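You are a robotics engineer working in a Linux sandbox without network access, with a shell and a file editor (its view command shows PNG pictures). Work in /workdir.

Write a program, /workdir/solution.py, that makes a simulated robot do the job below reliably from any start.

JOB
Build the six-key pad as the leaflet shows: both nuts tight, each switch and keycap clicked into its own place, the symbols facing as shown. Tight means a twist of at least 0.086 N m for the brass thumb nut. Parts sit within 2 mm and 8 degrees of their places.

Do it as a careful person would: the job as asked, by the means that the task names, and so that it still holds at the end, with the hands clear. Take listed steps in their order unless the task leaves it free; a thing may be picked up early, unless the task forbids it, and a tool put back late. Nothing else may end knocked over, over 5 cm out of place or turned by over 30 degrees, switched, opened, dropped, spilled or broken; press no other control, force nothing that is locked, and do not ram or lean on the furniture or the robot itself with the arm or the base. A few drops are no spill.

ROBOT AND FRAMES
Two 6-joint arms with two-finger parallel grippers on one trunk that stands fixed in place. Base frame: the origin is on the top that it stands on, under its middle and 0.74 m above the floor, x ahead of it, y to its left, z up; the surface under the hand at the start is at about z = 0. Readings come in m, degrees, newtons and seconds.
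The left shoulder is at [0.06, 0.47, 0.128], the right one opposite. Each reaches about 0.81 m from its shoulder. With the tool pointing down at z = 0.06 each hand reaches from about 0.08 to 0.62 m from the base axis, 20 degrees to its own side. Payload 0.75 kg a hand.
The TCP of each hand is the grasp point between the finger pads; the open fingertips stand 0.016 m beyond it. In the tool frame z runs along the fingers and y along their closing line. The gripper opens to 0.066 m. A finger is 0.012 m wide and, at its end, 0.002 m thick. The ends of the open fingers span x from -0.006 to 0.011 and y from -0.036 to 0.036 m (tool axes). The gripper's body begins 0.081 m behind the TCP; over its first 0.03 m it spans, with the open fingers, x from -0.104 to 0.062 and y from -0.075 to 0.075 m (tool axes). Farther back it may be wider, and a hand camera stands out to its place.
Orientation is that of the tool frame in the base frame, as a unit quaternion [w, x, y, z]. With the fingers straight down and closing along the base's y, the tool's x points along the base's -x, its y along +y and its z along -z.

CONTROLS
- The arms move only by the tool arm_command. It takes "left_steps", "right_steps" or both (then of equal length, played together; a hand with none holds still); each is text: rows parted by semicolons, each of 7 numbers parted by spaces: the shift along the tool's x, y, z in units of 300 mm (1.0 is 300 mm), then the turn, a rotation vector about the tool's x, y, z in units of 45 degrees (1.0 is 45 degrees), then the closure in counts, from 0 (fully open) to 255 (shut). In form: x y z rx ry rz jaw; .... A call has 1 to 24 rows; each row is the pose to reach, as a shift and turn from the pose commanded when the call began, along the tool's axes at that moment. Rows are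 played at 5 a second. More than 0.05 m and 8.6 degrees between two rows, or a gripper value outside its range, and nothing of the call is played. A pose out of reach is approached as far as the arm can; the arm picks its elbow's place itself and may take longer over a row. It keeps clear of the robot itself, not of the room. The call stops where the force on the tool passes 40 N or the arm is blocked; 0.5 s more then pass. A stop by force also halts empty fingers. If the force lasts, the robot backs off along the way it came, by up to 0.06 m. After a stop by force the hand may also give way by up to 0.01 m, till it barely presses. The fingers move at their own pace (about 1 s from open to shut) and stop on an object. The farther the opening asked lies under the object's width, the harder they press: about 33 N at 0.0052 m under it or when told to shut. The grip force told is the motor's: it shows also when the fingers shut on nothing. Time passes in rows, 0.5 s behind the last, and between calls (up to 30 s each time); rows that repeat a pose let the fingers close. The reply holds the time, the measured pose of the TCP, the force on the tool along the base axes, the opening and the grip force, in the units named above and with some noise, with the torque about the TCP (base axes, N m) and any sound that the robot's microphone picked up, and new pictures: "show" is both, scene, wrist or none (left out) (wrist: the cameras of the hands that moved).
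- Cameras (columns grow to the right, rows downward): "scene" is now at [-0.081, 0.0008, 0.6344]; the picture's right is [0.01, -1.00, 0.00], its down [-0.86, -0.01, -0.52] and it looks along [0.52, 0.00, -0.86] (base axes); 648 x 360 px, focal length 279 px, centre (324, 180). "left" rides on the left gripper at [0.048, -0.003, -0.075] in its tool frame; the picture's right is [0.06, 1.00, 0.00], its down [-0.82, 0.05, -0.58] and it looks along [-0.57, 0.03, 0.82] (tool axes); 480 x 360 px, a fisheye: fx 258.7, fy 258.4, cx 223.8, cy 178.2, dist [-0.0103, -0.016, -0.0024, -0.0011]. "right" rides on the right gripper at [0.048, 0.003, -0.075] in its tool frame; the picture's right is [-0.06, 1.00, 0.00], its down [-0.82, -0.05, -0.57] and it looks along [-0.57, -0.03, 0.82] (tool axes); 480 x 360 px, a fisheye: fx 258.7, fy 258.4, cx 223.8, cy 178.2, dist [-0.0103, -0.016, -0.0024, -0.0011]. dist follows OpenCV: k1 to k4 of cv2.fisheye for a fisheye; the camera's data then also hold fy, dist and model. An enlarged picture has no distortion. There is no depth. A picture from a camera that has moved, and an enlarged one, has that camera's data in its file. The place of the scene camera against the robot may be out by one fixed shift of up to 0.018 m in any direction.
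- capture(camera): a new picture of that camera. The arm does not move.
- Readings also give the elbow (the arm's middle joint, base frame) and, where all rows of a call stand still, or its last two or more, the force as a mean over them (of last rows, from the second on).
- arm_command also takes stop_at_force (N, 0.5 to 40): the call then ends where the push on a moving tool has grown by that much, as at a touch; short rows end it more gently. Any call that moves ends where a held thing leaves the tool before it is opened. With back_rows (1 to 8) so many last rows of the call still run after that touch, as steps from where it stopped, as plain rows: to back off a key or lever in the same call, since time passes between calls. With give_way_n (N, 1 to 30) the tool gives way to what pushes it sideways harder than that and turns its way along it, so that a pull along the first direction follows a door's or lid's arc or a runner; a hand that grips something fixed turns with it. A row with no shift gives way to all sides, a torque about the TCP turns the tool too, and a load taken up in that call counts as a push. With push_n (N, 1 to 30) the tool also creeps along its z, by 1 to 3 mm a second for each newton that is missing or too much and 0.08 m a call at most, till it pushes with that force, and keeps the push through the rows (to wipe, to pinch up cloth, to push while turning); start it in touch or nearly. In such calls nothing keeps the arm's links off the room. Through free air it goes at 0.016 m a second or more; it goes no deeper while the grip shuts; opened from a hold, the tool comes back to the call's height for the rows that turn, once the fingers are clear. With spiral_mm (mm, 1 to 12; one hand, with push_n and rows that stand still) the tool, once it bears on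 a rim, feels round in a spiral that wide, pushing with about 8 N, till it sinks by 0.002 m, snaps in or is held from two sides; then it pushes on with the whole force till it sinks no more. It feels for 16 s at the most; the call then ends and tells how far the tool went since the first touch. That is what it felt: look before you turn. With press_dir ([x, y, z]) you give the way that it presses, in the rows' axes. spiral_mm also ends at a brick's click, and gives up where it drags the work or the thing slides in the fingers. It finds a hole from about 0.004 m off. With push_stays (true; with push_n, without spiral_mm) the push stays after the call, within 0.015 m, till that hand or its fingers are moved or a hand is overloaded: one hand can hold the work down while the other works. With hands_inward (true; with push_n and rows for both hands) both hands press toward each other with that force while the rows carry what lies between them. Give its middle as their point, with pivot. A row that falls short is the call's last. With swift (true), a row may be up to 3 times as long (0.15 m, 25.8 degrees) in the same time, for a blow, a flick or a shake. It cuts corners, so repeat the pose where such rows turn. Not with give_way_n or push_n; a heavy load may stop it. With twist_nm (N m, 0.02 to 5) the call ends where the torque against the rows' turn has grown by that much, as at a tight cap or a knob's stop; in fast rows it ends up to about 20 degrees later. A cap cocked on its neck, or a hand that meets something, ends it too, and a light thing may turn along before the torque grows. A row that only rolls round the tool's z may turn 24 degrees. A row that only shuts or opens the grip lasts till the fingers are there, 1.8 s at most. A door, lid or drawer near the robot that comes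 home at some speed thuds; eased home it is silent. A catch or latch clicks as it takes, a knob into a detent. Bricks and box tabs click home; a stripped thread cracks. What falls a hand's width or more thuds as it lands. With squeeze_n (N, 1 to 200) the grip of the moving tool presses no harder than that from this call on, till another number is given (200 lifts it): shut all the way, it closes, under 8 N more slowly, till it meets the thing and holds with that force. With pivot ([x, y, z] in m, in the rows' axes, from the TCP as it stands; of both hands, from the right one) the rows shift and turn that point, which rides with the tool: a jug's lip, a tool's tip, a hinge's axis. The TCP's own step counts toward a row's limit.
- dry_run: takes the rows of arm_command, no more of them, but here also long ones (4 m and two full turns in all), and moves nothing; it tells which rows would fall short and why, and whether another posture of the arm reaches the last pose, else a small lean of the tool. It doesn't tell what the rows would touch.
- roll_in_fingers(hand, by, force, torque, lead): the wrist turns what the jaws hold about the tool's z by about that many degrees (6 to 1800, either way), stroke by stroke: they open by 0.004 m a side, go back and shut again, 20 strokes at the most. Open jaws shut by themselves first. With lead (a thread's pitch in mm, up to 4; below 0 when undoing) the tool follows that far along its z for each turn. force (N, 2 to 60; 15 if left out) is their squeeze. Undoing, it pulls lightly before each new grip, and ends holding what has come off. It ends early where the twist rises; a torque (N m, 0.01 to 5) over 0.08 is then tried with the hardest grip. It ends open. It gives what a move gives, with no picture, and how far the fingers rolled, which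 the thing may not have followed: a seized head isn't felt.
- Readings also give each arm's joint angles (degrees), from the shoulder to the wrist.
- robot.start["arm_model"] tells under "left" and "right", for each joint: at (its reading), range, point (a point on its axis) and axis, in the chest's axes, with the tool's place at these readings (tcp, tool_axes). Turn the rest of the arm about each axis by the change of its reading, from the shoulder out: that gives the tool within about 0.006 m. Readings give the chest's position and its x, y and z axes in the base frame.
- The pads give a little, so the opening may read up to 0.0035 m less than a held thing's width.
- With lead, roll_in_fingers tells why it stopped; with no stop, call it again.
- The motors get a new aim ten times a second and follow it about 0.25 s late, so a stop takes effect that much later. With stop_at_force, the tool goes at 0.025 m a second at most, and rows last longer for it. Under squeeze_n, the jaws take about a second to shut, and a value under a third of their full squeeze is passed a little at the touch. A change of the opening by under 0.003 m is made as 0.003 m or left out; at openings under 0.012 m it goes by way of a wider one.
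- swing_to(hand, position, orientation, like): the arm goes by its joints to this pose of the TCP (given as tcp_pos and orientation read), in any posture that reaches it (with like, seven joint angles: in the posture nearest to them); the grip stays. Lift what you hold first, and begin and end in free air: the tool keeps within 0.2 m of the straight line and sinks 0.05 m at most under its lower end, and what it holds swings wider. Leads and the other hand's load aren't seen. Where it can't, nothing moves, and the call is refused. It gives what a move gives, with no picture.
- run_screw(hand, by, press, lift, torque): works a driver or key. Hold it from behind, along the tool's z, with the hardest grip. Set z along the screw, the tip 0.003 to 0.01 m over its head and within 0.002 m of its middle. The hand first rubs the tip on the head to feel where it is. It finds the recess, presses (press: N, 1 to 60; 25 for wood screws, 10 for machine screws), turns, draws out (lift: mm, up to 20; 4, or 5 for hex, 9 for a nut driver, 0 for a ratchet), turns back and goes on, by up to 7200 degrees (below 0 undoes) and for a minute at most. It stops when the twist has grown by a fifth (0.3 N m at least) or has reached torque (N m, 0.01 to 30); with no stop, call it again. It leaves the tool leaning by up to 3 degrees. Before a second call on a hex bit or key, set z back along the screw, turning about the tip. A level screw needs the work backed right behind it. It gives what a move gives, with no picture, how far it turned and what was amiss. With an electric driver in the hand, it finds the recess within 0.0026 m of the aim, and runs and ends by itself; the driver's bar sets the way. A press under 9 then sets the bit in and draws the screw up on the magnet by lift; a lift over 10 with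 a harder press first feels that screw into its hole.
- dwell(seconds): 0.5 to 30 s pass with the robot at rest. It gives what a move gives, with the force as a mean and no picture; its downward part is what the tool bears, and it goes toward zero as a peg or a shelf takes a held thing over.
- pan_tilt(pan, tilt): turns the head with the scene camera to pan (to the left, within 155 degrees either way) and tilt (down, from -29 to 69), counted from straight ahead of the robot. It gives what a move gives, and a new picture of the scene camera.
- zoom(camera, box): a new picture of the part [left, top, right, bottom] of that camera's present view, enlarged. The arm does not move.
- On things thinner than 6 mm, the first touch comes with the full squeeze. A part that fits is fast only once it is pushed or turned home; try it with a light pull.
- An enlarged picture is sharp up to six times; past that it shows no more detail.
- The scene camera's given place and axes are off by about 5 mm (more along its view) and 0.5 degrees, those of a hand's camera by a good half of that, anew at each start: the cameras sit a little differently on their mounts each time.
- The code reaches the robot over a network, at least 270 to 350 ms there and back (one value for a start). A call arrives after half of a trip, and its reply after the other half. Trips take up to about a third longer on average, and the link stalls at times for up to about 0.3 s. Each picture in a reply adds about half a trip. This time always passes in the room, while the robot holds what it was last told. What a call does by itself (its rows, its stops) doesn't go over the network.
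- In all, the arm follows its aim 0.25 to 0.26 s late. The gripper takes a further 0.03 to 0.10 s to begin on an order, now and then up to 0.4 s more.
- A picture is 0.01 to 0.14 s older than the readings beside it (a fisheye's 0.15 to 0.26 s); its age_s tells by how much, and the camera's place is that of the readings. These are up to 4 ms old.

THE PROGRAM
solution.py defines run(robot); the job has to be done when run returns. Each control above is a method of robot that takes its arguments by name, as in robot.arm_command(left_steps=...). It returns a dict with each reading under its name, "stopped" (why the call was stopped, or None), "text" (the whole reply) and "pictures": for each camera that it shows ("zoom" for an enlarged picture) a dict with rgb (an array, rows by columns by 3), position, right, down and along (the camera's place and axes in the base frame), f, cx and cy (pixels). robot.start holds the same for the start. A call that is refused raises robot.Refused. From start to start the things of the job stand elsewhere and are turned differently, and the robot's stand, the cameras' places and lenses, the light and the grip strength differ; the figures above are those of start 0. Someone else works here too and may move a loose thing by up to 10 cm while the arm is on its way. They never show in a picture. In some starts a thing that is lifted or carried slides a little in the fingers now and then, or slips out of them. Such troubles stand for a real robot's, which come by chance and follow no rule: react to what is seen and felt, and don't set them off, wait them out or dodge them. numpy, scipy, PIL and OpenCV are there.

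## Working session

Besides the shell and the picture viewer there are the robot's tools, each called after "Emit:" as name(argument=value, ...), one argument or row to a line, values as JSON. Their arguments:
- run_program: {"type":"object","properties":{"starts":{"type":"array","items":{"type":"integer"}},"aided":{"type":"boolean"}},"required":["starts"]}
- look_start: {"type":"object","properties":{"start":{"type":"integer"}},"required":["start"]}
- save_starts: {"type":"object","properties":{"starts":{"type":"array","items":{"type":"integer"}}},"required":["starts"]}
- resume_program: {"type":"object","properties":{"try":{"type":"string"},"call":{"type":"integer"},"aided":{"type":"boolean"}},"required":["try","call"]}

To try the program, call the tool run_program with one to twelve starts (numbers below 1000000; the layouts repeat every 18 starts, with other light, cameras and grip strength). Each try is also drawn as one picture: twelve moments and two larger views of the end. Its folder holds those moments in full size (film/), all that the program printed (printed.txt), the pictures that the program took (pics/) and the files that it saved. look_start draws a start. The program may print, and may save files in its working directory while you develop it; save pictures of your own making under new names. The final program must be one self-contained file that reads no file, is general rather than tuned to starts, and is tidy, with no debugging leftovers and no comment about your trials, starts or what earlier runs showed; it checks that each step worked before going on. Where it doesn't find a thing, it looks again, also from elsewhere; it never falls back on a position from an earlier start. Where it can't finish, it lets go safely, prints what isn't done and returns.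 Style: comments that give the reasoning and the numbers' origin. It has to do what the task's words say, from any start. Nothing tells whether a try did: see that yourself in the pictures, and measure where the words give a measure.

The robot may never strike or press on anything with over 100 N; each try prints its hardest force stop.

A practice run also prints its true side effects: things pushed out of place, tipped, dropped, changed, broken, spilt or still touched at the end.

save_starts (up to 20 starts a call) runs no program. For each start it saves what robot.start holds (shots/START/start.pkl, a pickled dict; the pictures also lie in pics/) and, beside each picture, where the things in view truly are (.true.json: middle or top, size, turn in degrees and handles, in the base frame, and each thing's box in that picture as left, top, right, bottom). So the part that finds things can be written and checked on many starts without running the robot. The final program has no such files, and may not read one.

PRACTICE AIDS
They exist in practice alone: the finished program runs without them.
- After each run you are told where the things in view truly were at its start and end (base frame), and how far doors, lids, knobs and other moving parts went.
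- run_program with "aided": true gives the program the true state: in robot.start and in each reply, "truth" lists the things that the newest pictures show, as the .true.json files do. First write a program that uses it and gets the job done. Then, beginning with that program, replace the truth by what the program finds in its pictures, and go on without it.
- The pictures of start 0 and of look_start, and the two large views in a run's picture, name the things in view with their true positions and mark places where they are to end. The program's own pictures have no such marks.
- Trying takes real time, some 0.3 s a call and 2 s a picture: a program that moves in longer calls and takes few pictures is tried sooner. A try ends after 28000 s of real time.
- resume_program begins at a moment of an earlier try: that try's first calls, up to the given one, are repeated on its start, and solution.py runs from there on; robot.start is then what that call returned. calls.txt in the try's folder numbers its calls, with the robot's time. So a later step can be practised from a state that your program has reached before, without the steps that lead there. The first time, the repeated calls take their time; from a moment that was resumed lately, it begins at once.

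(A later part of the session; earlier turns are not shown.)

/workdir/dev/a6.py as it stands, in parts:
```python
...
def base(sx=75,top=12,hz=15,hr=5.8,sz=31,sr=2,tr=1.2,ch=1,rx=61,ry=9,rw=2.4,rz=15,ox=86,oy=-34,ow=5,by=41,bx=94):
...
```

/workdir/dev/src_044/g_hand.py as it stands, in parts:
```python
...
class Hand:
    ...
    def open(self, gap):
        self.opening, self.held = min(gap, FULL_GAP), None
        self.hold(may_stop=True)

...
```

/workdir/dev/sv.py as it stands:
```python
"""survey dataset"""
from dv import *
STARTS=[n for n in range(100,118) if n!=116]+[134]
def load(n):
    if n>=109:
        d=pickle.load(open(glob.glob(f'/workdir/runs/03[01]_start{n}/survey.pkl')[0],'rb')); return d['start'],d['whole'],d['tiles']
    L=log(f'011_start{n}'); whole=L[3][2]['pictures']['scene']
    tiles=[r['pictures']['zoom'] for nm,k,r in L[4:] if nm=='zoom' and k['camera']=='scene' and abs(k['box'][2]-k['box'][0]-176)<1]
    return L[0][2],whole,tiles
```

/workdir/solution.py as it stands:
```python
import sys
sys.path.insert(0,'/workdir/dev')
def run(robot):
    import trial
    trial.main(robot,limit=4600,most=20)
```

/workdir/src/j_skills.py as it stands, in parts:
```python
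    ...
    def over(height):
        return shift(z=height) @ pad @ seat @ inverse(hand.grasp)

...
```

```bash
cd /workdir; cat src/j_skills.py src/k_job.py
```

```text
from i_sight import *


# ---------------------------------------------------------------- taking, laying down and mounting parts

TWIST = 0.12            # N m: well over the 0.086 asked for, and under the 0.22 at which the pads slip
NUT_GAP = 26.0          # mm: the open jaws pass round a nut with 4 mm to spare


def pinch(grasp, part):
    """From BACK over a part: looks once more from close by, goes round it and shuts the jaws."""
    hand = grasp.hand
    hand.glide(part.pose @ grasp.tool @ shift(z=-0.014))
    sight_loose(hand, part, 4 * MM)
    goal = part.pose @ grasp.tool
    hand.glide(goal @ shift(z=-2 * MM), 5 * MM)
    hand.settle(goal, 0.7 * MM, 0.5 * MM)
    if distance(hand.pose, goal) > 2.5 * MM:
        raise Trouble("the fingers do not get round it")
    close_on(hand, part, inverse(grasp.tool), grasp.width)


def close_on(hand, part, grasp, width):
    hand.grip(part.squeeze)
    if not part.width - 4 < hand.gap < width + 2.5:      # the pads give by up to 3.5 mm
        raise Trouble(f"the jaws shut to {hand.gap:.1f} mm")
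    hand.held, hand.grasp = part, grasp


def let_go(hand, gap):
    """Eases off any push, and opens."""
    hand.held.pose = hand.pose @ hand.grasp
    hand.glide(hand.pose)
    hand.open(gap)


def put_down(hand, T):
    """Lays the held part down at pose T, from 0.6 mm over the table."""
    part = hand.held
    hand.travel(shift(z=0.02) @ T @ inverse(hand.grasp))
    with suppress(Trouble):     # unseen, it is taken to sit as it did
        sight_held(hand)
    goal = shift(z=0.6 * MM) @ T @ inverse(hand.grasp)
    hand.glide(shift(z=2.5 * MM) @ goal, 5 * MM)
    hand.settle(goal, 3 * MM, 0.6 * MM, apply(hand.grasp, Piece.marks), tries=3)
    part.pose = part.settled(hand.pose @ hand.grasp)
    hand.open(hand.gap + 10)
    hand.glide(hand.pose @ shift(z=-BACK))


def free_roll(hand, nut, goal):
    """The widest range of the hand's spin at a pose in which its bracket meets nothing."""
    q = hand.joints(goal)
    widest = run = []
    for spin in range(-165, 166, 10) if q is not None else ():
        free = hand.clearance([hand.chain.tool(np.r_[q[:5], spin * hand.sense])], NUT_GAP, nut)[0] > 1.5 * MM
        run = run + [spin] if free else []
        widest = max(widest, run, key=len)
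    if len(widest) < 8:
        raise Trouble("there is no room to turn it")
    return widest[0], widest[-1], q[5] * hand.sense


def insert(hand, seat):
    """Brings the held part over a seat (in the pad's frame), and lowers it till it has gone in."""
    part, pad = hand.held, hand.room.base.pose

    def over(height):
        return shift(z=height) @ pad @ seat @ inverse(hand.grasp)

    if isinstance(part, Nut):       # the first stroke is to be a whole one
        first, _, spin = free_roll(hand, part, over(0))
        seat = seat @ turn("z", spin - first)
    hand.travel(over(part.entry + 0.012))
    pad = sight_both(hand)
    for _ in range(5):
        if isinstance(part, Cap):       # it has 2 mm to spare beside its neighbour
            hand.settle(over((CAP_HEIGHT + 2.5) * MM), MM, 1.5 * MM, apply(hand.grasp, part.marks), tries=4)
        hand.anchor()
        hand.glide(over(part.entry + 4 * MM), 4 * MM)
        pad = sight_both(hand)
        hand.settle(over(part.entry + 1.2 * MM), 0.33 * MM, 0.6 * MM, apply(hand.grasp, part.marks), tries=10)
        hand.glide(over(part.landing), MM)
        if isinstance(part, Piece):
            hand.press(over(part.landing), 3, 6, 6)
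        pad = sight_both(hand)
        if isinstance(part, Switch) and not is_in(part, pad) and part.standing(pad)[1] < part.landing:
            # Its hole leaves 0.15 mm a side, which is finer than the arm: it feels its way in.
            hand.hold(2, may_stop=True, push_n=18, spiral_mm=2)
            pad = sight_both(hand)
        if is_in(part, pad):
            return pad
    raise Trouble("it does not go in")


def is_in(part, pad):
    return part.fast or part.sits(pad, part.caught)


def lower_board(hand, pad):
    """Lowers the held board along the studs, to where it can be let go."""
    board = hand.held
    height = release_height(board, inverse(hand.grasp), hand.gap)
    goal = shift(z=height + 0.6 * MM) @ pad @ board.seat @ inverse(hand.grasp)
    hand.glide(shift(z=MM) @ goal, 2 * MM)
    hand.settle(goal, 0.45 * MM, 0.5 * MM, apply(hand.grasp, board.marks), tries=5)
    if height < 0.5 * MM:       # a board can hang on a stud
        hand.press(shift(z=-height - 0.6 * MM) @ goal, 2, 5, 5)


def line_up(grasp, plate):
    """From BACK over the loose plate: shifts it till its holes lie over those of the circuit board.

    Each board has play on the studs, but a switch has to pass through both: its pin has 0.35 mm
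    to spare in the one and its body 0.15 mm in the other.
    """
    hand, keys, misses = grasp.hand, rect(95, 0, 0) * MM, []
    for spare in (0.4, 0.45, 0.55, 0.7):
        move, holes = sight_layers(hand), apply(plate.pose, keys)
        misses.append(np.linalg.norm(apply(move, holes) - holes, axis=1).max())
        if misses[-1] < spare * MM:
            return
        pinch(grasp, plate)
        goal = shift(z=0.8 * MM) @ sight_layers(hand) @ hand.pose
        hand.glide(shift(z=0.8 * MM) @ hand.pose)
        hand.settle(goal, 0.3 * MM, 0.4 * MM, apply(hand.grasp, keys), tries=10)
        hand.open(grasp.opening)
        hand.lift(0.025)
    if min(misses) > 1.3 * MM:      # far more than the plate's play could leave
        raise Jam("the circuit board is stuck askew on its studs")


def click_home(hand):
    """Presses harder and harder till it clicks; the robot itself stops at 40 N."""
    part, start = hand.held, hand.pose
    for force in range(10, 71, 4):      # friction and the soft wrist take up to half of what is ordered
        # The part slides in the fingers, so each push counts from the height that has been reached.
        sunk, squeeze = start[2, 3] - hand.pose[2, 3], max(part.squeeze, 1.5 * force)
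        if part.fast or sunk > 6 * MM or hand.push > 34:
            return
        if hand.press(shift(z=-sunk) @ start, force - 2, force, force, may_stop=True, squeeze_n=squeeze):
            return


def tamp(hand, cap):
    """Presses home a keycap that slid in the pads, with the shut fingertips on its top."""
    top = pose(hand.pose[:3, :3], apply(cap.pose, (0, 0, CAP_HEIGHT * MM)))
    hand.open(0)
    hand.settle(shift(z=2 * MM) @ top, MM, MM)
    hand.glide(top, MM)
    hand.held, hand.grasp = cap, inverse(hand.pose) @ cap.pose
    click_home(hand)
    hand.held = None
    hand.lift(0.025)


def stroke(hand, degrees, step, twist):
    """Turns the held nut by up to so many degrees; tells whether the twist ended that."""
    # Pressed down, the base stays put; left free, it turns along at about 0.08 N m.
    hand.press(hand.pose, 6, 12, 12)
    calls = int(np.ceil(degrees / 110))
    for _ in range(calls):
        stopped = hand.roll(degrees / calls, step, twist_nm=twist, may_stop=True)
        if stopped and "torque" not in stopped:
            raise Trouble(stopped)
        if stopped:
            return True
    return False


def regrip(hand, spin, aside):
    """Lets the nut go, turns back to `spin` and takes it again, `aside` of the pads' middle. Returns its height."""
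    nut = hand.held
    let_go(hand, NUT_GAP)
    hand.anchor()
    hand.roll(spin - hand.spin)
    pad = sight_seated(hand, nut)
    if not nut.sits(pad, nut.caught):
        raise Trouble("it has come off its stud")
    nut.pose = shift(*nut.pose[:3, 3]) @ turn("z", bearing(-hand.pose[:3, 0]))
    tool = shift(aside, 0, nut.tips) @ DOWN
    if distance(hand.pose, nut.pose @ tool) > 8 * MM:
        raise Trouble("the pad has slid away")
    hand.settle(nut.pose @ tool, 0.55 * MM, 0.8 * MM)
    close_on(hand, nut, inverse(tool), nut.width)
    return nut.standing(pad)[1]


def tighten(hand, pad, until):
    """Runs the held nut down, some seven turns, till it is under the height `until` or else tight.

    For the long strokes it has to sit on the wrist's axis, near the pads' rear edge, where a hard
    twist would squeeze it out. So these end at half the twist, and a short one from the pads'
    middle finishes it. A stop comes a quarter of a second late, hence the slow rows near the end.
    """
    nut = hand.held
    first, last, _ = free_roll(hand, nut, hand.pose)
    height, finishing, stops = nut.standing(pad)[1], 0, 0
    for _ in range(40):
        if height < until:
            return False
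        if finishing:
            finishing -= 1
            # Each further stop in a row makes it likelier that the height is misjudged than that the thread binds.
            stops = stops + 1 if stroke(hand, 45, 2, TWIST) else 0
            if stops and height < nut.home * min(stops, 3):
                return True
        elif stroke(hand, last - hand.spin, 5 if height < 1.3 * MM else 15, TWIST / 2) and height < 3 * MM:
            finishing = 3 if height < 1.3 * MM else 1
        height = regrip(hand, first, 0 if finishing else -TIPS[0, 3])
    raise Trouble("it does not get tight")


def fasten(hand, pad, loosely):
    """Drives home the held part that has gone in, and lets it go. A nut may be left `loosely`, 2 mm up."""
    part = hand.held
    if isinstance(part, Board):
        lower_board(hand, pad)
    elif isinstance(part, Nut):
        part.fast = tighten(hand, pad, 2.6 * MM if loosely else -np.inf)
    else:
        click_home(hand)
    let_go(hand, hand.gap + 9)
    hand.lift(0.025)
    if isinstance(part, Cap) and not part.fast and part.sits(sight_seated(hand, part), part.caught):
        tamp(hand, part)
from j_skills import *


# ---------------------------------------------------------------- the job

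TRIES = 7       # so often a part may go wrong before the job is given up
LEANS = [(yaw, pitch, 0) for pitch in (-15, 0, 20) for yaw in (0, -40, 40, -90, 90, -140, 140)]


class Job:
    def __init__(self, robot):
        self.robot, self.room, self.head = robot, Room(robot.start), Head(robot)
        self.hands = [Hand(robot, side, self.room) for side in ("left", "right")]
        self.lay = 0.0      # the tilt at which the part in hand lay
        self.aim = DOWN     # the tool's pose at the grasp that was chosen last
        self.earlier = None     # a top view from before the present part was touched
        self.line_ups = 3   # tries that are left to line the boards up

    def park(self, but=None):
        for hand in self.hands:
            if hand is not but:
                hand.park()

    def go(self, hand, goal, opening):
        """Only one hand is over the work at a time."""
        self.park(but=hand)
        hand.opening = opening
        hand.travel(goal)

    def go_and_see(self, point, span):
        """Takes the nearer hand to where its camera sees a point from `span` away, or a little farther."""
        for hand in sorted(self.hands, key=lambda hand: np.linalg.norm(hand.shoulder - point)):
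            for goal in vantages(hand, point, LEANS, ((span, 0.65), (span + 0.04, 0.65)), 0.012):
                self.go(hand, goal, FULL_GAP)
                return hand
        raise Trouble("no hand gets to see the place")

    # ---- finding things

    def prepare(self):
        """Calibrates the cameras and arms on the base, and finds all things."""
        for pan, tilt_down in ((0, 62), (8, 58), (-8, 58)):
            try:
                self.robot.pan_tilt(pan=pan, tilt=tilt_down)
                self.park()
                sightings = find_landmarks(self.head.view(), self.room, self.head)
                for hand in self.hands:
                    hand.find_fingers()
                    sight_landmark(hand, sightings)
                    hand.park()
                landmark = self.room.base.pose
                self.survey(tumbled=False)
                base = self.room.base.pose
                if base is None or distance(base, landmark) > 2 * MM or angle(base, landmark) > 1:
                    raise Trouble("the base was moved while the arms were calibrated on it")
                self.room.base.pose = landmark
                return
            except Trouble as trouble:
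                print(f"Looking again: {trouble}.")
                for part in self.room.parts:
                    part.pose = None
        raise Trouble("the cameras do not show the work")

    def survey(self, tumbled=True):
        """With the arms out of the way, checks where everything is. Returns the top view."""
        self.park()
        room, view = self.room, self.head.view()
        find_leaflet(view, room)
        for board in room.parts[:2]:
            board.heading = board.heading if board.pose is None else board.pose
        pad = room.base.pose
        riders = [] if pad is None else [part for part in room.parts if part.by_seat(pad)]
        if pad is not None:
            room.base.pose = find_again(view, room, room.base)
        if room.base.pose is None:
            room.base.pose = find_flat(view, room, room.base, room.pad())
        for part in riders:
            part.pose = None if room.base.pose is None else room.base.pose @ inverse(pad) @ part.pose
        changed = None if self.earlier is None else changes(view, self.earlier, room.base)
        for thing in room.things(room.robot, room.leaflet, room.base):
            untouched = (changed is not None and thing.pose is self.earlier.poses.get(thing)
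                         and changed[cover(view, [thing], 0) > view.blind].sum() < 100)     # pixels; a piece has 600
            if not (thing.mounted or untouched):
                thing.pose = find_again(view, room, thing)
        find_missing(view, room, tumbled, changed)
        return view

    def memorise(self):
        """Keeps a top view in which all things are accounted for: whatever falls will show as a change from it."""
        view = self.survey()
        view.poses = {thing: thing.pose for thing in self.room.things()}
        self.earlier = view if all(thing.pose is not None for thing in (self.room.base, *self.room.parts)) else None

    def views(self, thing):
        """Top views by the scene camera, and then by the hands' at a thing's seat and all over the table."""
        self.park()
        yield self.head.view()
        places = [((x, y * side, 0), 0.24, 0.15) for side in (1, -1) for x, y in
                  ((0.2, 0.08), (0.38, 0.08), (0.38, 0.26), (0.5, 0.3), (0.38, 0.44), (0.2, 0.26), (0.03, 0.26), (0.03, 0.09))]
        if thing.seat is not None and self.room.base.pose is not None:
            places.insert(0, (apply(self.room.base.pose, thing.seat[:3, 3]), 0.15, 0.06))
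        for place, span, radius in places:
            with suppress(Trouble):
                hand = self.go_and_see(np.array(place), span)
                view = top_view(hand.look([place], radius))
                fingers = Thing("fingers", finger_screen(hand.gap))
                fingers.pose = hand.pose
                view.blind = cover(view, [fingers], 4)
                yield view

    def hunt(self, thing):
        """Looks for a missing thing from place after place, and follows each lead up from close by."""
        self.survey()
        views = self.views(thing)
        while thing.pose is None:
            view = next(views, None)
            if view is None:
                thing.bad_leads.clear()
                raise Trouble(f"no camera shows the {thing.name}")
            find_missing(view, self.room)
            if isinstance(thing, Piece) and thing.pose is not None:
                with suppress(Trouble):
                    sight_loose(self.go_and_see(thing.pose[:3, 3], 0.15), thing, 0.01)

    # ---- building

    def approach(self, part):
        """Chooses a grasp and brings its hand over the part; the close look may change the choice."""
        there = None
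        for _ in range(3):
            grasp = choose_grasp(self.hands, part)
            if grasp is None and there is not None:
                break
            if grasp is None:       # the scene camera's millimetres may be all that is missing
                there = self.go_and_see(part.pose[:3, 3], 0.15)
            else:
                self.aim = part.pose @ grasp.tool
                goal = self.aim @ shift(z=-BACK)
                if there is grasp.hand and distance(there.pose, goal) < 0.018 and angle(there.pose, goal) < 15:
                    there.opening = grasp.opening
                    return grasp
                there = grasp.hand
                self.go(there, goal, grasp.opening)
            before = part.pose
            sight_loose(there, part, 0.01)
        if grasp is None:
            raise Trouble("neither hand can get at it")
        if angle(before, part.pose) > 15:
            raise Trouble("it shows differently from each side")
        return grasp

    def lay_down(self, hand, roll=False):
        """Puts the held part on the table, as it lay before or rolled one step nearer to upright."""
        part, tilted = hand.held, self.lay
        rest = next_rest(part, tilted) if roll else min(part.rests, key=lambda rest: abs(rest - tilted))
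        put_down(hand, choose_spot(self.hands, hand, rest))

    def advance(self, part):
        """Takes a part one step on: to a better place, nearer to upright, or home."""
        for thing in (self.room.base, part):
            if thing.pose is None:
                self.hunt(thing)
        grasp, pad = self.approach(part), self.room.base.pose
        hand, begun = grasp.hand, False
        self.lay = tilt(part.pose)
        if part.by_seat(pad):       # an earlier step has left it there
            pad = sight_pad(hand, part)
            part.mounted = part.is_home(pad)
            if part.mounted:
                return
            begun = isinstance(part, Nut) and grasp.purpose == "seat" and part.sits(pad, part.caught, 4 * MM)
        pinch(grasp, part)
        if not begun:
            hand.lift(0.025)
            sight_held(hand)
            seat = choose_seat(hand, part, inverse(hand.grasp), hand.gap)[1] if grasp.purpose == "seat" else None
            if seat is None:
                return self.lay_down(hand, grasp.purpose == "roll")
            pad = insert(hand, seat)
        loosely = isinstance(part, Nut) and self.line_ups > 0
        fasten(hand, pad, loosely)
        part.mounted = part.fast or part.is_home(sight_seated(hand, part))
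        if loosely:
            self.line_up()
        elif not part.mounted:
            raise Trouble("it is not home")

    def line_up(self):
        """Starting a nut jolts the loose boards, so they are lined up after that and before it clamps them."""
        self.line_ups -= 1
        plate = self.room.parts[1]
        grasp = best_grasp(self.hands, plate, self.room.base.pose @ plate.seat, "move")
        if grasp is not None:
            self.go(grasp.hand, self.room.base.pose @ plate.seat @ grasp.tool @ shift(z=-BACK), grasp.opening)
            line_up(grasp, plate)
        self.line_ups = 0

    def free_hands(self):
        """After a mishap: lays down what a hand still holds, and backs the fingers out."""
        for hand in self.hands:
            part = hand.held
            if part is not None:
                part.pose = hand.pose @ hand.grasp
            if part is not None and hand.gap > 8:
                # What is on its stud or has clicked in would take the pad along.
                if not (part.fast or distance(part.pose, self.room.base.pose @ part.seat) < part.caught + MM):
                    with suppress(Trouble):
                        hand.lift(0.025)
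                        self.lay_down(hand)
                if hand.held is not None:
                    with suppress(Trouble):
                        hand.glide(shift(z=-hand.pose[2, 3]) @ hand.pose, 5 * MM, stop_at_force=8, may_stop=True)
            if hand.pose[2, 3] < 0.06 or hand.held is not None:
                hand.open(hand.gap + 8)
                with suppress(Trouble):
                    hand.lift(0.03)

    def build(self, parts):
        """Fits the parts in their order. After a mishap, it sees anew where all things are."""
        for part in parts:
            mishaps = steps = 0
            while not part.mounted:
                steps += 1
                if mishaps >= TRIES or steps > 3 * TRIES:
                    raise Trouble(f"the {part.name} cannot be fitted")
                try:
                    if steps == 1:
                        self.memorise()
                    self.advance(part)
                except (Trouble, self.robot.Refused) as trouble:
                    print(f"The {part.name}: {trouble}.")
                    mishaps += 1
                    self.free_hands()
                    part.mounted = part.fast
                    part.bad_grasps.append(self.aim)
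                    if mishaps % 3 == 0 and isinstance(part, Piece):     # it may not lie as it seemed to
                        part.pose = None
                    with suppress(Trouble):
                        self.survey()


def run(robot):
    job = Job(robot)
    try:
        job.prepare()
        job.build(job.room.parts)
    except (Trouble, Jam, robot.Refused) as trouble:
        print(f"Giving up: {trouble}.")
    job.free_hands()
    with suppress(Trouble):
        job.park()
    undone = [part.name for part in job.room.parts if not part.mounted]
    print("Not fitted: " + ", ".join(undone) + "." if undone else "The pad is built.")
```

```bash
cd /workdir/dev; cat mock.py | head -120; ls; cat trial.py
```

```text
"""kinematic mock: no vision, perfect arm"""
import trial
from trial import *
from sv import load,STARTS
POSES=pickle.load(open('/workdir/dev/poses.pkl','rb'))
class Refused(Exception): pass
class Mock:
    Refused=Refused
    def __init__(s,n):
        s.start=load(n)[0]; s.ch={k:Chain(s.start,k) for k in('left','right')}; s.t=0
        s.q={k:np.array(s.start[k+'_joint angles'])[JOINTS] for k in s.ch}; s.order={k:reading(s.start,k) for k in s.ch}; s.gap={k:66 for k in s.ch}; s.width=15; s.turned=0; s.worst=1; s.pressing=False
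    def reply(s,text='',stopped=None):
        r={'text':text,'stopped':stopped,'time':s.t,'pictures':{'zoom':s.start['pictures']['left']}}
        for k,c in s.ch.items():
            q=s.q[k]; T=c.tool(q); x,y,z,w=Rotation.from_matrix(T[:3,:3]).as_quat()
            r.update({k+'_tcp_pos':T[:3,3],k+'_orientation':[w,x,y,z],k+'_joint angles':np.insert(q,2,0),k+'_finger_gap':s.gap[k]*MM,k+'_wrist_force':[0,0,0],k+'_wrist_torque':[0,0,0]})
        return r
    def arm_command(s,left_steps=None,right_steps=None,**o):
        k='left' if left_steps else 'right'; rows=np.array([[float(v) for v in r.split()] for r in (left_steps or right_steps).split(';')]); c=s.ch[k]
        assert len(rows)<=24; last=s.order[k]; q=s.q[k]; q0=q
        for r in rows:
            T=s.order[k]@from_vector(r[:6]*((.3,)*3+(45*DEG,)*3))
            assert distance(T,last)<.05 and (angle(T,last)<8.6 or angle(T,last)<24 and abs(T[:3,2]@last[:3,2])>.99999),(distance(T,last),angle(T,last))
            q=c.solve(T,q); assert q is not None; assert (q>c.limits[:,0]).all() and (q<c.limits[:,1]).all(),q; last=T
        s.order[k]=last; sag,fr=c.slack(q); d=q+sag-q0; s.q[k]=q0+d-np.clip(d,-fr,fr); s.t+=len(rows)*.2+.85
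        s.gap[k]=66*(1-rows[-1,6]/255) if rows[-1,6]<255 else s.width
        if 'twist_nm' in o:
            s.turned+=abs(q[5]-q0[5])
            if s.turned>2500: s.order[k]=c.tool(s.q[k]); return s.reply('','torque')
        if 'spiral_mm' in o: s.order[k]=c.tool(s.q[k])
        return s.reply('heard: snap' if s.gap[k]<17.2 and s.gap[k]!=17 and s.q[k] is not None and o.get('may') is None and s.pressing else '')
    def dry_run(s,**k): return {'text':'every row is in reach'}
    def dwell(s,seconds): s.t+=seconds+.35; return s.reply()
    def zoom(s,**k): s.t+=.5; return s.reply()
    capture=pan_tilt=zoom
    def swing_to(s,hand,position,orientation):
        w,x,y,z=orientation; s.order[hand]=pose(Rotation.from_quat([x,y,z,w]).as_matrix(),position); s.t+=1.5; return s.reply()
def body(R):
    job=Job(R); room=job.room; n=N[0]
    for x,T in zip([room.leaflet,room.tray,*room.stands,room.base,*room.parts],POSES[n]): x.pose=T.copy()
    for p in room.parts[2:4]: p.pose=flat(p.pose)
    for p in room.parts[:2]:
        if p.pose[2,3]>.008 and tilt(p.pose)<3: p.pose[2,3]=.014
    job.park()
    for h in job.hands:
        sg=[]; sight_landmark(h,sg); print(h.side,len(sg),end=' '); h.park()
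    job.survey=job.memorise=lambda **k:job.park(); i_sight.believable=lambda *a:True
    job.build(room.parts); job.park(); print('done',n,end=' ')
N=[0]
def setup():
    def bf(pic,shape,stages,screen,passes=0,good=0): G=stages[0][0]; return Fit(G[len(G)//3 if len(G)%3==0 and len(G)<13 else len(G)//2],1,100)
    i_sight.best_fit=k_job.best_fit=bf; trial.overlay=lambda *a:0
    i_sight.refine=lambda pic,sh,T,*a:Fit(T,1,100); trial.col=lambda p:''
    i_sight.symbol_match=k_job.symbol_match=lambda *a:0
    i_sight.search_closely=lambda *a:Fit(np.eye(4),1); i_sight.calibrate=lambda s:np.zeros(1); i_sight.Sighting=lambda *a:None; k_job.calibrate=lambda s:np.zeros(1)
    def close(hand,part,grasp,width,o=j_skills.close_on): M[0].width=width-1; o(hand,part,grasp,width)
    k_job.close_on=close
    def ins(hand,seat,o=j_skills.insert): M[0].turned=0; return o(hand,seat)
    k_job.insert=ins
M=[0]
if __name__=='__main__':
    n=int(sys.argv[1]); N[0]=n; os.makedirs('/tmp/mock%d'%n,exist_ok=True); os.chdir('/tmp/mock%d'%n); os.makedirs('ov',exist_ok=True); setup(); M[0]=Mock(n)
    _p=trial.patch
    trial.patch=lambda name,*a,**k:None if name=='calibrate' else _p(name,*a,**k)
    def pr(s,goal,*a,**k):
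        M[0].pressing=a[-1]>9; s.glide(shift(z=(-1.0*(a[-1]>9) if isinstance(s.held,Nut) else -(s.held.landing/MM-.5)*(a[-1]<9))*MM)@goal); M[0].pressing=False
    Hand.press=pr
    trial.main(M[0],body)
__pycache__
a1.py
a2.py
a3.py
a4.py
a5.py
a6.py
a7.py
b1.py
b2.py
b3.py
b4.py
b5.py
b6.py
b7.py
b8.py
b9.py
bl.py
c1.py
c2.py
c3.py
c4.py
c5.py
cal.pkl
caps.pkl
caps2.pkl
capstat.py
ch.py
clicks.py
dv.py
e1.py
e1a.py
e1b.py
e2.py
e3.py
e4.py
e5.py
e6.py
e7.py
e8.py
e9.py
ed.py
exp.py
f1.py
f2.py
hand_old.py
harness.py
l1.py
l10.py
l2.py
l3.py
l4.pkl
l4.py
l5.py
l6.py
l7.pkl
l7.py
l8.py
l8old.py
l9.py
l9b.py
lib0.py
lows.pkl
mock.py
p1.py
p2.py
p3.py
plot.py
pos.pkl
poses.pkl
q1.py
q2.py
rp.py
rp2.py
rp3.py
rp4.py
s1.py
s10.py
s11.py
s12.py
s13.py
s2.py
s3.py
s4.py
s5.py
s6.py
s7.py
s8.py
s9.py
seg.sh
src_032
src_035
src_036
src_039
src_042
src_042b
src_043
src_044
src_old
state202.pkl
stub_trial.py
survey_capture.py
sv.py
tops.pkl
tr.sh
trial.py
vis0.py
w1.py
y1.py
y2.py
y3.py
y4.pkl
y4.py
y5.py
y6.py
y7.py
z1.py
z2.py
"""dev wrapper: logs every step of src/k_job.py into trace.txt and saves overlays"""
import sys,time,traceback,os,pickle,builtins
sys.path.insert(0,'/workdir/dev')
SRC=os.environ.get('SRC','/workdir/src')
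from dv import *
import k_job,j_skills,i_sight,h_plan,g_hand,f_survey
from k_job import *
MODS=[k_job,j_skills,i_sight,h_plan,g_hand,f_survey]
F=None; S={'n':0,'t':0,'pic':0,'depth':0,'truth':{}}
def L(*a):
    F.write('[%4d %6.1f] '%(S['n'],S['t'])+'  '*S['depth']+' '.join(str(x) for x in a)+'\n'); F.flush()
class Spy:
    def __init__(s,robot): s._r=robot; s.start=robot.start; s.Refused=robot.Refused
    def __getattr__(s,name):
        def f(**k):
            if S['t']>S.get('limit',1e9) or S.get('troubles',0)>S.get('most',99) or os.path.exists('/workdir/dev/STOP'): S['limit']=1e9; S['most']=99; raise Enough()
            try: r=getattr(s._r,name)(**k)
            except s.Refused as e: L('REFUSED',name,e); raise
            S['n']+=1; S['t']=r.get('time',S['t'])
            if 'left_wrist_force' in r: S['last']=r
            t=r.get('truth')
            if t:
                S['now']=t if isinstance(t,list) else t['things']
                for x in S['now']: S['truth'][x['name']]=x
            extra=[l for l in r.get('text','').split('\n') if l and not l.startswith(('time','left_','right_','chest','head ','head_','left joints','right joints'))] if name not in('zoom','capture','pan_tilt') else [l for l in r.get('text','').split('\n') if l.startswith('heard')]
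            if name=='dry_run': S['dry']=S.get('dry',0)+1; extra=[]
            if extra: L('*',name,[e.replace('; the commanded pose is now the measured one','') for e in extra])
            return r
        return f
def patch(name,after=None,before=None):
    orig=getattr(k_job,name)
    def f(*a,**k):
        if before: before(*a,**k)
        S['depth']+=1
        try: r=orig(*a,**k)
        finally: S['depth']-=1
        if after: after(r,*a,**k)
        return r
    for m in MODS:
        if hasattr(m,name): setattr(m,name,f)
def method(cls,name,after=None,before=None,indent=1):
    orig=getattr(cls,name)
    def f(*a,**k):
        if before: before(*a,**k)
        S['depth']+=indent
        try: r=orig(*a,**k)
        finally: S['depth']-=indent
        if after: after(r,*a,**k)
        return r
    setattr(cls,name,f)
def overlay(pic,shape,T,screen):
    S['pic']+=1; os.makedirs('ov',exist_ok=True)
    im=pic.rgb if T is None else draw(pic,shape,T,screen=screen,step=6)
    cv2.imwrite('ov/%03d.jpg'%S['pic'],im[...,::-1],[cv2.IMWRITE_JPEG_QUALITY,85]); return S['pic']
def fit_done(r,pic,shape,stages,screen,passes=0,good=0):
    S['lastpic']=pic
    S['fit']='ov%d %s'%(overlay(pic,shape,r.pose if r else stages[0][0][0],screen),'%.2f/%d'%(r.share,r.count) if r else 'NONE')
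    if r is None or r.share<.68: L('LOW',S['fit'])
    p=copy.copy(pic); p.rgb=p.smooth=None
    pickle.dump((S['n'],p,shape,[(g,re) for g,re,_ in stages[:2]],screen,r),open('ov/%03d.pkl'%S['pic'],'wb'))
def pieces_before(v,room,pieces,tumbled,changed):
    if not tumbled: return
    os.makedirs('ov',exist_ok=True); k='ov/sv%d'%S['n']; cv2.imwrite(k+'.png',v.rgb[...,::-1])
    if changed is not None: cv2.imwrite(k+'_ch.png',(changed*255).astype(np.uint8))
    p=copy.copy(v); p.rgb=p.smooth=None; p.poses=None
    pickle.dump((p,[(t.pose,t.mounted,t.bad_leads) for t in [room.leaflet,room.tray,*room.stands,room.base,*room.parts]],S.get('now')),open(k+'.pkl','wb'))
def pieces_done(r,v,room,pieces,tumbled,changed):
    if tumbled:
        for p in pieces: L('LEAD','changed' if changed is not None else 'edges',p.name,None if p.pose is None else (apply(p.pose,p.middle)*1e3).round(0),None if p.pose is None else round(tilt(p.pose)),'true',[(t['centre'],t['tilt']) for t in S['truth'].values() if p.name.split()[0] in t['name'] and p.name.split()[-1][-3:] in t['name'] or 'nut' in p.name and 'nut' in t['name']])
def frc(h): r=S['last']; return 'F%s Tz%.2f gap%.1f'%(r[h.side+'_wrist_force'],r[h.side+'_wrist_torque'][2],h.gap)
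def off(part,pad): seat=pad@part.seat; return '%s aside %.2f h %.2f'%(show(inverse(seat)@part.like(part.pose,seat)),*(x*1e3 for x in part.standing(pad)))
def true(p): return [(t['name'][-5:],t['centre'],t['yaw'],t['tilt']) for t in S.get('now',[]) if t['name'] in('keypad base','keypad circuit board','switch plate')]
def keep(key): return lambda h,*a,**k: S.__setitem__(key,{'T':a[0].pose if a and hasattr(a[0],'shape') else None,'G':h.grasp,'B':h.room.base.pose})
def col(p):
    if not isinstance(p,Piece): return ''
    pic=S['lastpic']; med=np.median(pic.smooth.reshape(-1,3)[::7],axis=0)+1
    c=colour_seen(pic,np.broadcast_to(med,pic.smooth.shape),p,p.pose); return 'colour %s med %s misfit %.1f'%(c.round(0),med.round(0),colour_misfit(c,p.colour))
class Enough(BaseException): pass
def number(): return int(os.getcwd().rstrip('/').split('start')[-1].split('/')[0]) if 'start' in os.getcwd() else -1
def install():
    patch('best_fit',fit_done)
    patch('sight_loose',lambda r,h,p,re:L('loose',S['fit'],show(inverse(S['a']['T'])@p.pose),'at',p.pose[:3,3]*1e3,'tilt %.0f'%tilt(p.pose),col(p),S.pop('sym','')),keep('a'))
    patch('sight_held',lambda r,h,*a:L('held',S['fit'],show(inverse(S['b']['G'])@h.grasp),'gap %.1f'%h.gap,S.pop('sym','')),keep('b'))
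    patch('sight_pad',lambda r,h,p:L('pad',S['fit'],show(inverse(S['c']['B']@p.seat)@r@p.seat)),keep('c'))
    patch('sight_layers',lambda r,h:L('LAYERS',S['fit'],show(inverse(h.room.base.pose)@r@h.room.base.pose)[[0,1,5]]))
    patch('believable',lambda r,h,pic,p,sc,f:(S.pop('sym',''),r or f.share<FAIR or L('UNBELIEVABLE','%.2f/%d'%(f.share,f.count),f.pose[:3,3]*1e3,'tilt %.0f'%tilt(f.pose),'clear %.1f'%(h.room.clearance(apply(f.pose,[p.middle]),p)[0]*1e3))))
    patch('find_again',lambda r,v,room,t:t is room.base and r is not None or L('again',t.name,None if r is None else show(inverse(t.pose)@r).round(0)))
    patch('find_pieces',pieces_done,pieces_before)
    patch('sight_both',lambda r,h:L('both',off(h.held,r),frc(h)))
    patch('sight_seated',lambda r,h,p:L('seated',p.name,S['fit'],off(p,r),true(p) if isinstance(p,Board) else ''))
    patch('symbol_match',lambda r,*a:S.setdefault('sym',[]).append(round(float(r),2)))
    patch('choose_grasp',lambda g,H,p:L('grasp',None if g is None else '%s %s %.1f open %.0f %s'%(g.hand.side,g.purpose,g.cost,g.opening,g.tool[:3,3]*1e3),'dry %d'%S.pop('dry') if 'dry' in S else ''))
    patch('choose_spot',lambda T,H,h,rest:L('spot',T[:3,3]*1e3,rest))
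    patch('close_on',lambda r,h,*a:L('closed',frc(h)))
    patch('free_roll',lambda r,*a:L('roll range',r))
    patch('stroke',lambda r,h,d,s,tw:L('stroke',round(d),s,tw,r,'spin %.0f'%h.spin,frc(h)))
    patch('click_home',lambda r,h:L('click',h.held.fast,frc(h)))
    patch('calibrate',lambda r,s:L('cal',len(s),r[-1].round(1),'max',r.max().round(1),[c.chain.offsets for c in {s[-1].camera} if hasattr(c,'chain')]))
    method(Hand,'settle',lambda r,h,g,*a,**k:L('settle',show(inverse(g)@h.pose)))
    method(Hand,'press',lambda r,h,g,*a,**k:L('press',a,frc(h),((h.pose[:3,3]-g[:3,3])*1e3)))
    method(Hand,'travel',lambda r,h,g,*a,**k:L('travel',h.side,g[:3,3]*1e3,h.q.round(0)))
    method(Hand,'find_fingers',lambda r,h:L('fingers',h.camera[:3,3]*1e3))
    method(Job,'advance',None,lambda j,p:L('=====',p.name,'cpu %.0f'%time.process_time()))
    method(Job,'survey',lambda r,j,**k:L('survey missing',[t.name for t in [j.room.base,j.room.tray,*j.room.stands,*j.room.parts] if t.pose is None],'base',None if j.room.base.pose is None else show(j.room.base.pose)))
    method(Job,'free_hands',None,lambda j:L('free hands'))
    method(Job,'hunt',None,lambda j,t:L('hunt',t.name))
    patch('tamp',lambda r,h,c:L('TAMP',c.fast))
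    method(Job,'__init__',lambda r,j,robot:S.__setitem__('job',j))
    def say(*a): S['troubles']=S.get('troubles',0)+1; L('PRINT',*a); builtins.print('%.0fs'%S['t'],*[str(x)[:150] for x in a])
    k_job.print=say
def main(robot,body=None,limit=1e9,most=99):
    S.update(limit=limit,most=most)
    global F; F=open('trace.txt','w'); install(); t0=time.time(); R=Spy(robot)
    try: (body or k_job.run)(R)
    except Enough: L('ENOUGH'); print('stopped early; mounted',sum(p.mounted for p in S['job'].room.parts))
    except Exception: L(traceback.format_exc()); print(traceback.format_exc()[-600:])
    S.update(limit=1e9,most=99); t=robot.capture(camera='scene').get('truth'); pickle.dump(t if isinstance(t,list) or t is None else t['things'],open('truth_end.pkl','wb'))
    print('sim %.0f s, real %.0f s, cpu %.0f s, calls %d'%(S['t'],time.time()-t0,time.process_time(),S['n']))
```

```bash
cd /workdir/dev; (time OMP_NUM_THREADS=1 python mock.py 103) 2>&1 | tail -8; python -c "import pyflakes" ; python --version; nproc; free -g
```

```text
left 8 right 8 done 103 sim 1621 s, real 60 s, cpu 60 s, calls 1107

real	1m0.887s
user	0m59.827s
sys	0m0.341s
Python 3.13.15
2
               total        used        free      shared  buff/cache   available
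Mem:               3           0           3           0           0           3
Swap:              0           0           0Traceback (most recent call last):
  File "<string>", line 1, in <module>
    import pyflakes
ModuleNotFoundError: No module named 'pyflakes'
```

```bash
cd /workdir; cat > dev/header.txt <<'EOF'
"""Builds the six-key pad of the leaflet: circuit board, plate, two thumb nuts, six switches, six keycaps.

The arms' readings are off by millimetres and degrees, while a switch has 0.15 mm to spare in its
hole. So everything rests on fitting wire models of the things to the cameras' pictures:

1. The scene camera finds all things on the table, and each arm is calibrated by looking at the base.
2. Each part is looked at from close by, taken, and laid down anew if it has to be stood up or handed over.
3. Over its seat, the part and the pad are seen from one place, so that the camera's errors cancel.
4. A step counts as done by what is seen, felt or heard: a board lies flat, a nut stops at its
   twist, a switch or keycap clicks. After a mishap the table is surveyed again and the step repeated.

Lengths are in metres and angles in degrees, unless a comment says otherwise.
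"""
EOF
cat > dev/build.py <<'EOF'
import glob,re,ast,collections,sys
out=open('/workdir/dev/header.txt').read()
for f in sorted(glob.glob('/workdir/src/[a-k]_*.py')):
    t=open(f).read()
    t=re.sub(r'^from [a-k]_\w+ import \*\n','',t)
    out+=t
out=re.sub(r'\n{4,}','\n\n\n',out)
open(sys.argv[1] if sys.argv[1:] else '/workdir/solution.py','w').write(out)
tree=ast.parse(out)
used=collections.Counter()
for n in ast.walk(tree):
    if isinstance(n,ast.Name) and isinstance(n.ctx,ast.Load): used[n.id]+=1
    if isinstance(n,ast.Attribute) and isinstance(n.ctx,ast.Load): used[n.attr]+=1
defs=[]
for n in ast.walk(tree):
    if isinstance(n,(ast.FunctionDef,ast.ClassDef)): defs.append(n.name)
    if isinstance(n,ast.Name) and isinstance(n.ctx,ast.Store): defs.append(n.id)
    if isinstance(n,ast.Attribute) and isinstance(n.ctx,ast.Store): defs.append(n.attr)
    if isinstance(n,ast.alias): defs.append(n.asname or n.name)
print('unused:',sorted({d for d in defs if not used[d] and not d.startswith('_')}))
top=[n.name for n in tree.body if isinstance(n,(ast.FunctionDef,ast.ClassDef))]+[t.id for n in tree.body if isinstance(n,ast.Assign) for tt in n.targets for t in ast.walk(tt) if isinstance(t,ast.Name)]
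print('twice:',[k for k,v in collections.Counter(top).items() if v>1])
for fn in ast.walk(tree):
    if isinstance(fn,ast.FunctionDef):
        st={n.id for n in ast.walk(fn) if isinstance(n,ast.Name) and isinstance(n.ctx,ast.Store)}|{a.arg for a in fn.args.args+fn.args.kwonlyargs}
        ld={n.id for n in ast.walk(fn) if isinstance(n,ast.Name) and isinstance(n.ctx,ast.Load)}
        if st-ld-{'_','self'}: print('  local unused',fn.name,st-ld-{'_','self'})
        if st&set(top): print('  shadows',fn.name,st&set(top))
print(len(out.splitlines()),'lines; longest',max(map(len,out.splitlines())), 'over 120:',sum(len(l)>120 for l in out.splitlines()))
EOF
python dev/build.py /tmp/sol.py
```

```text
unused: ['edge']
twice: []
  shadows free_roll {'run'}
  shadows slide {'near'}
  local unused is_home {'pad'}
2464 lines; longest 128 over 120: 16
```

```bash
cd /workdir; grep -n '\.edge\b' src/*.py dev/dv.py dev/trial.py dev/vis0.py; awk 'length>120{print FILENAME":"FNR": "$0}' src/*.py; cat dev/ed.py
```

```text
src/c_vision.py:86:        self.picture, self.points, self.edge = picture, points[keep], i[keep]
dev/dv.py:38:                    o.match(r); res,J=o.misfit(G['T']); e=sh.edges[o.edge]; d=e[:,3:6]-e[:,:3]; t=((o.points-e[:,:3])*d).sum(1)/(d*d).sum(1)
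dev/dv.py:42:                        e2=make(arg,**{**par,k:par[k]+1e-3}).edges[o.edge]
src/b_shapes.py:155:     bars = [(b - a, 32, (a + b) / 2, 0) for a, b in ends] + [(170, 16 - hole / 2, 0, y * (8 + hole / 4)) for y in (-1, 1)]
src/b_shapes.py:255:                 for z, rear, front, inner, outer in ((0, -5.5, 5.5, 0, 2), (-25, -15, 12, 2, 13), (-70, -33, 29, 6, 30))]
src/c_vision.py:221:         nearby = [pose(rotation(picture.pose[:3, 0] * tip * step) @ R, place + (place - picture.pose[:3, 3]) * away * step)
src/c_vision.py:224:         finer = max((refine(picture, shape, T, prior, (3, 2, 2), screen) for _, T in ranked[:4]), key=lambda found: found.share)
src/f_survey.py:82:             cv2.fillConvexPoly(patch, np.round(45 - corners[:, 1::-1] / 3 / view.grain((0, 0, 0))).astype(np.int32), value)
src/f_survey.py:172:         costs.append([cost + colour_misfit(colour, piece.colour) + sum(distance(T, bad) < 8 * MM for bad in piece.bad_leads)
src/g_hand.py:95:         """Whether the robot would go to a pose, with 3 mm to spare: it gives the arm's foot and the mast a wide berth."""
src/g_hand.py:101:                 return q is not None and "short" not in self.robot.dry_run(**self.rows([self.told.tool(q)], gap))["text"]
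src/g_hand.py:158:                 poses.append(goals.pop(0) if rows == 1 else last @ from_vector(to_vector(inverse(last) @ goals[0]) / rows))
src/g_hand.py:208:             yield [start, np.array([start[0], -4, 92, 0, 92, start[5]]), np.array([stop[0], -4, 92, 0, 92, stop[5]]), stop, end]
src/h_plan.py:122:             cost = strain(hand, shift(z=height) @ hand.room.base.pose @ seat @ tool, width + 8, part, part.entry + 0.012)
src/i_sight.py:111:         return [([shift(z=z * MM) @ swivel(T, yaw) @ turn("x", roll) for z in (-4, 0, 4) for yaw in yaws for roll in rolls],
src/i_sight.py:117:               ([guess for z in levels for guess in part.guesses(middle, z, part.rests)], reach + 4 * MM, resting(2 * MM, 3)),
src/i_sight.py:152:     found = find_part(picture, part, T, stages, hand.screen(T[:3, 3], part.shape.radius, part), lambda fit: fit.share > 0.42)
src/i_sight.py:206:     found = find_part(picture, part, guesses[0], [(guesses[:1], 2 * MM, near(2 * MM, 3)), (guesses, 5 * MM, near(4 * MM, 8))],
src/k_job.py:99:                   ((0.2, 0.08), (0.38, 0.08), (0.38, 0.26), (0.5, 0.3), (0.38, 0.44), (0.2, 0.26), (0.03, 0.26), (0.03, 0.09))]
"""small edit helpers"""
def sub(f,a,b,n=1):
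    s=open(f).read(); assert s.count(a)>=1,(f,a); assert n!=1 or s.count(a)==1,(f,a,s.count(a)); open(f,'w').write(s.replace(a,b))
def between(f,a,b,new):
    s=open(f).read(); i=s.index(a); j=s.index(b,i) if b else len(s); open(f,'w').write(s[:i]+new+s[j:])
```

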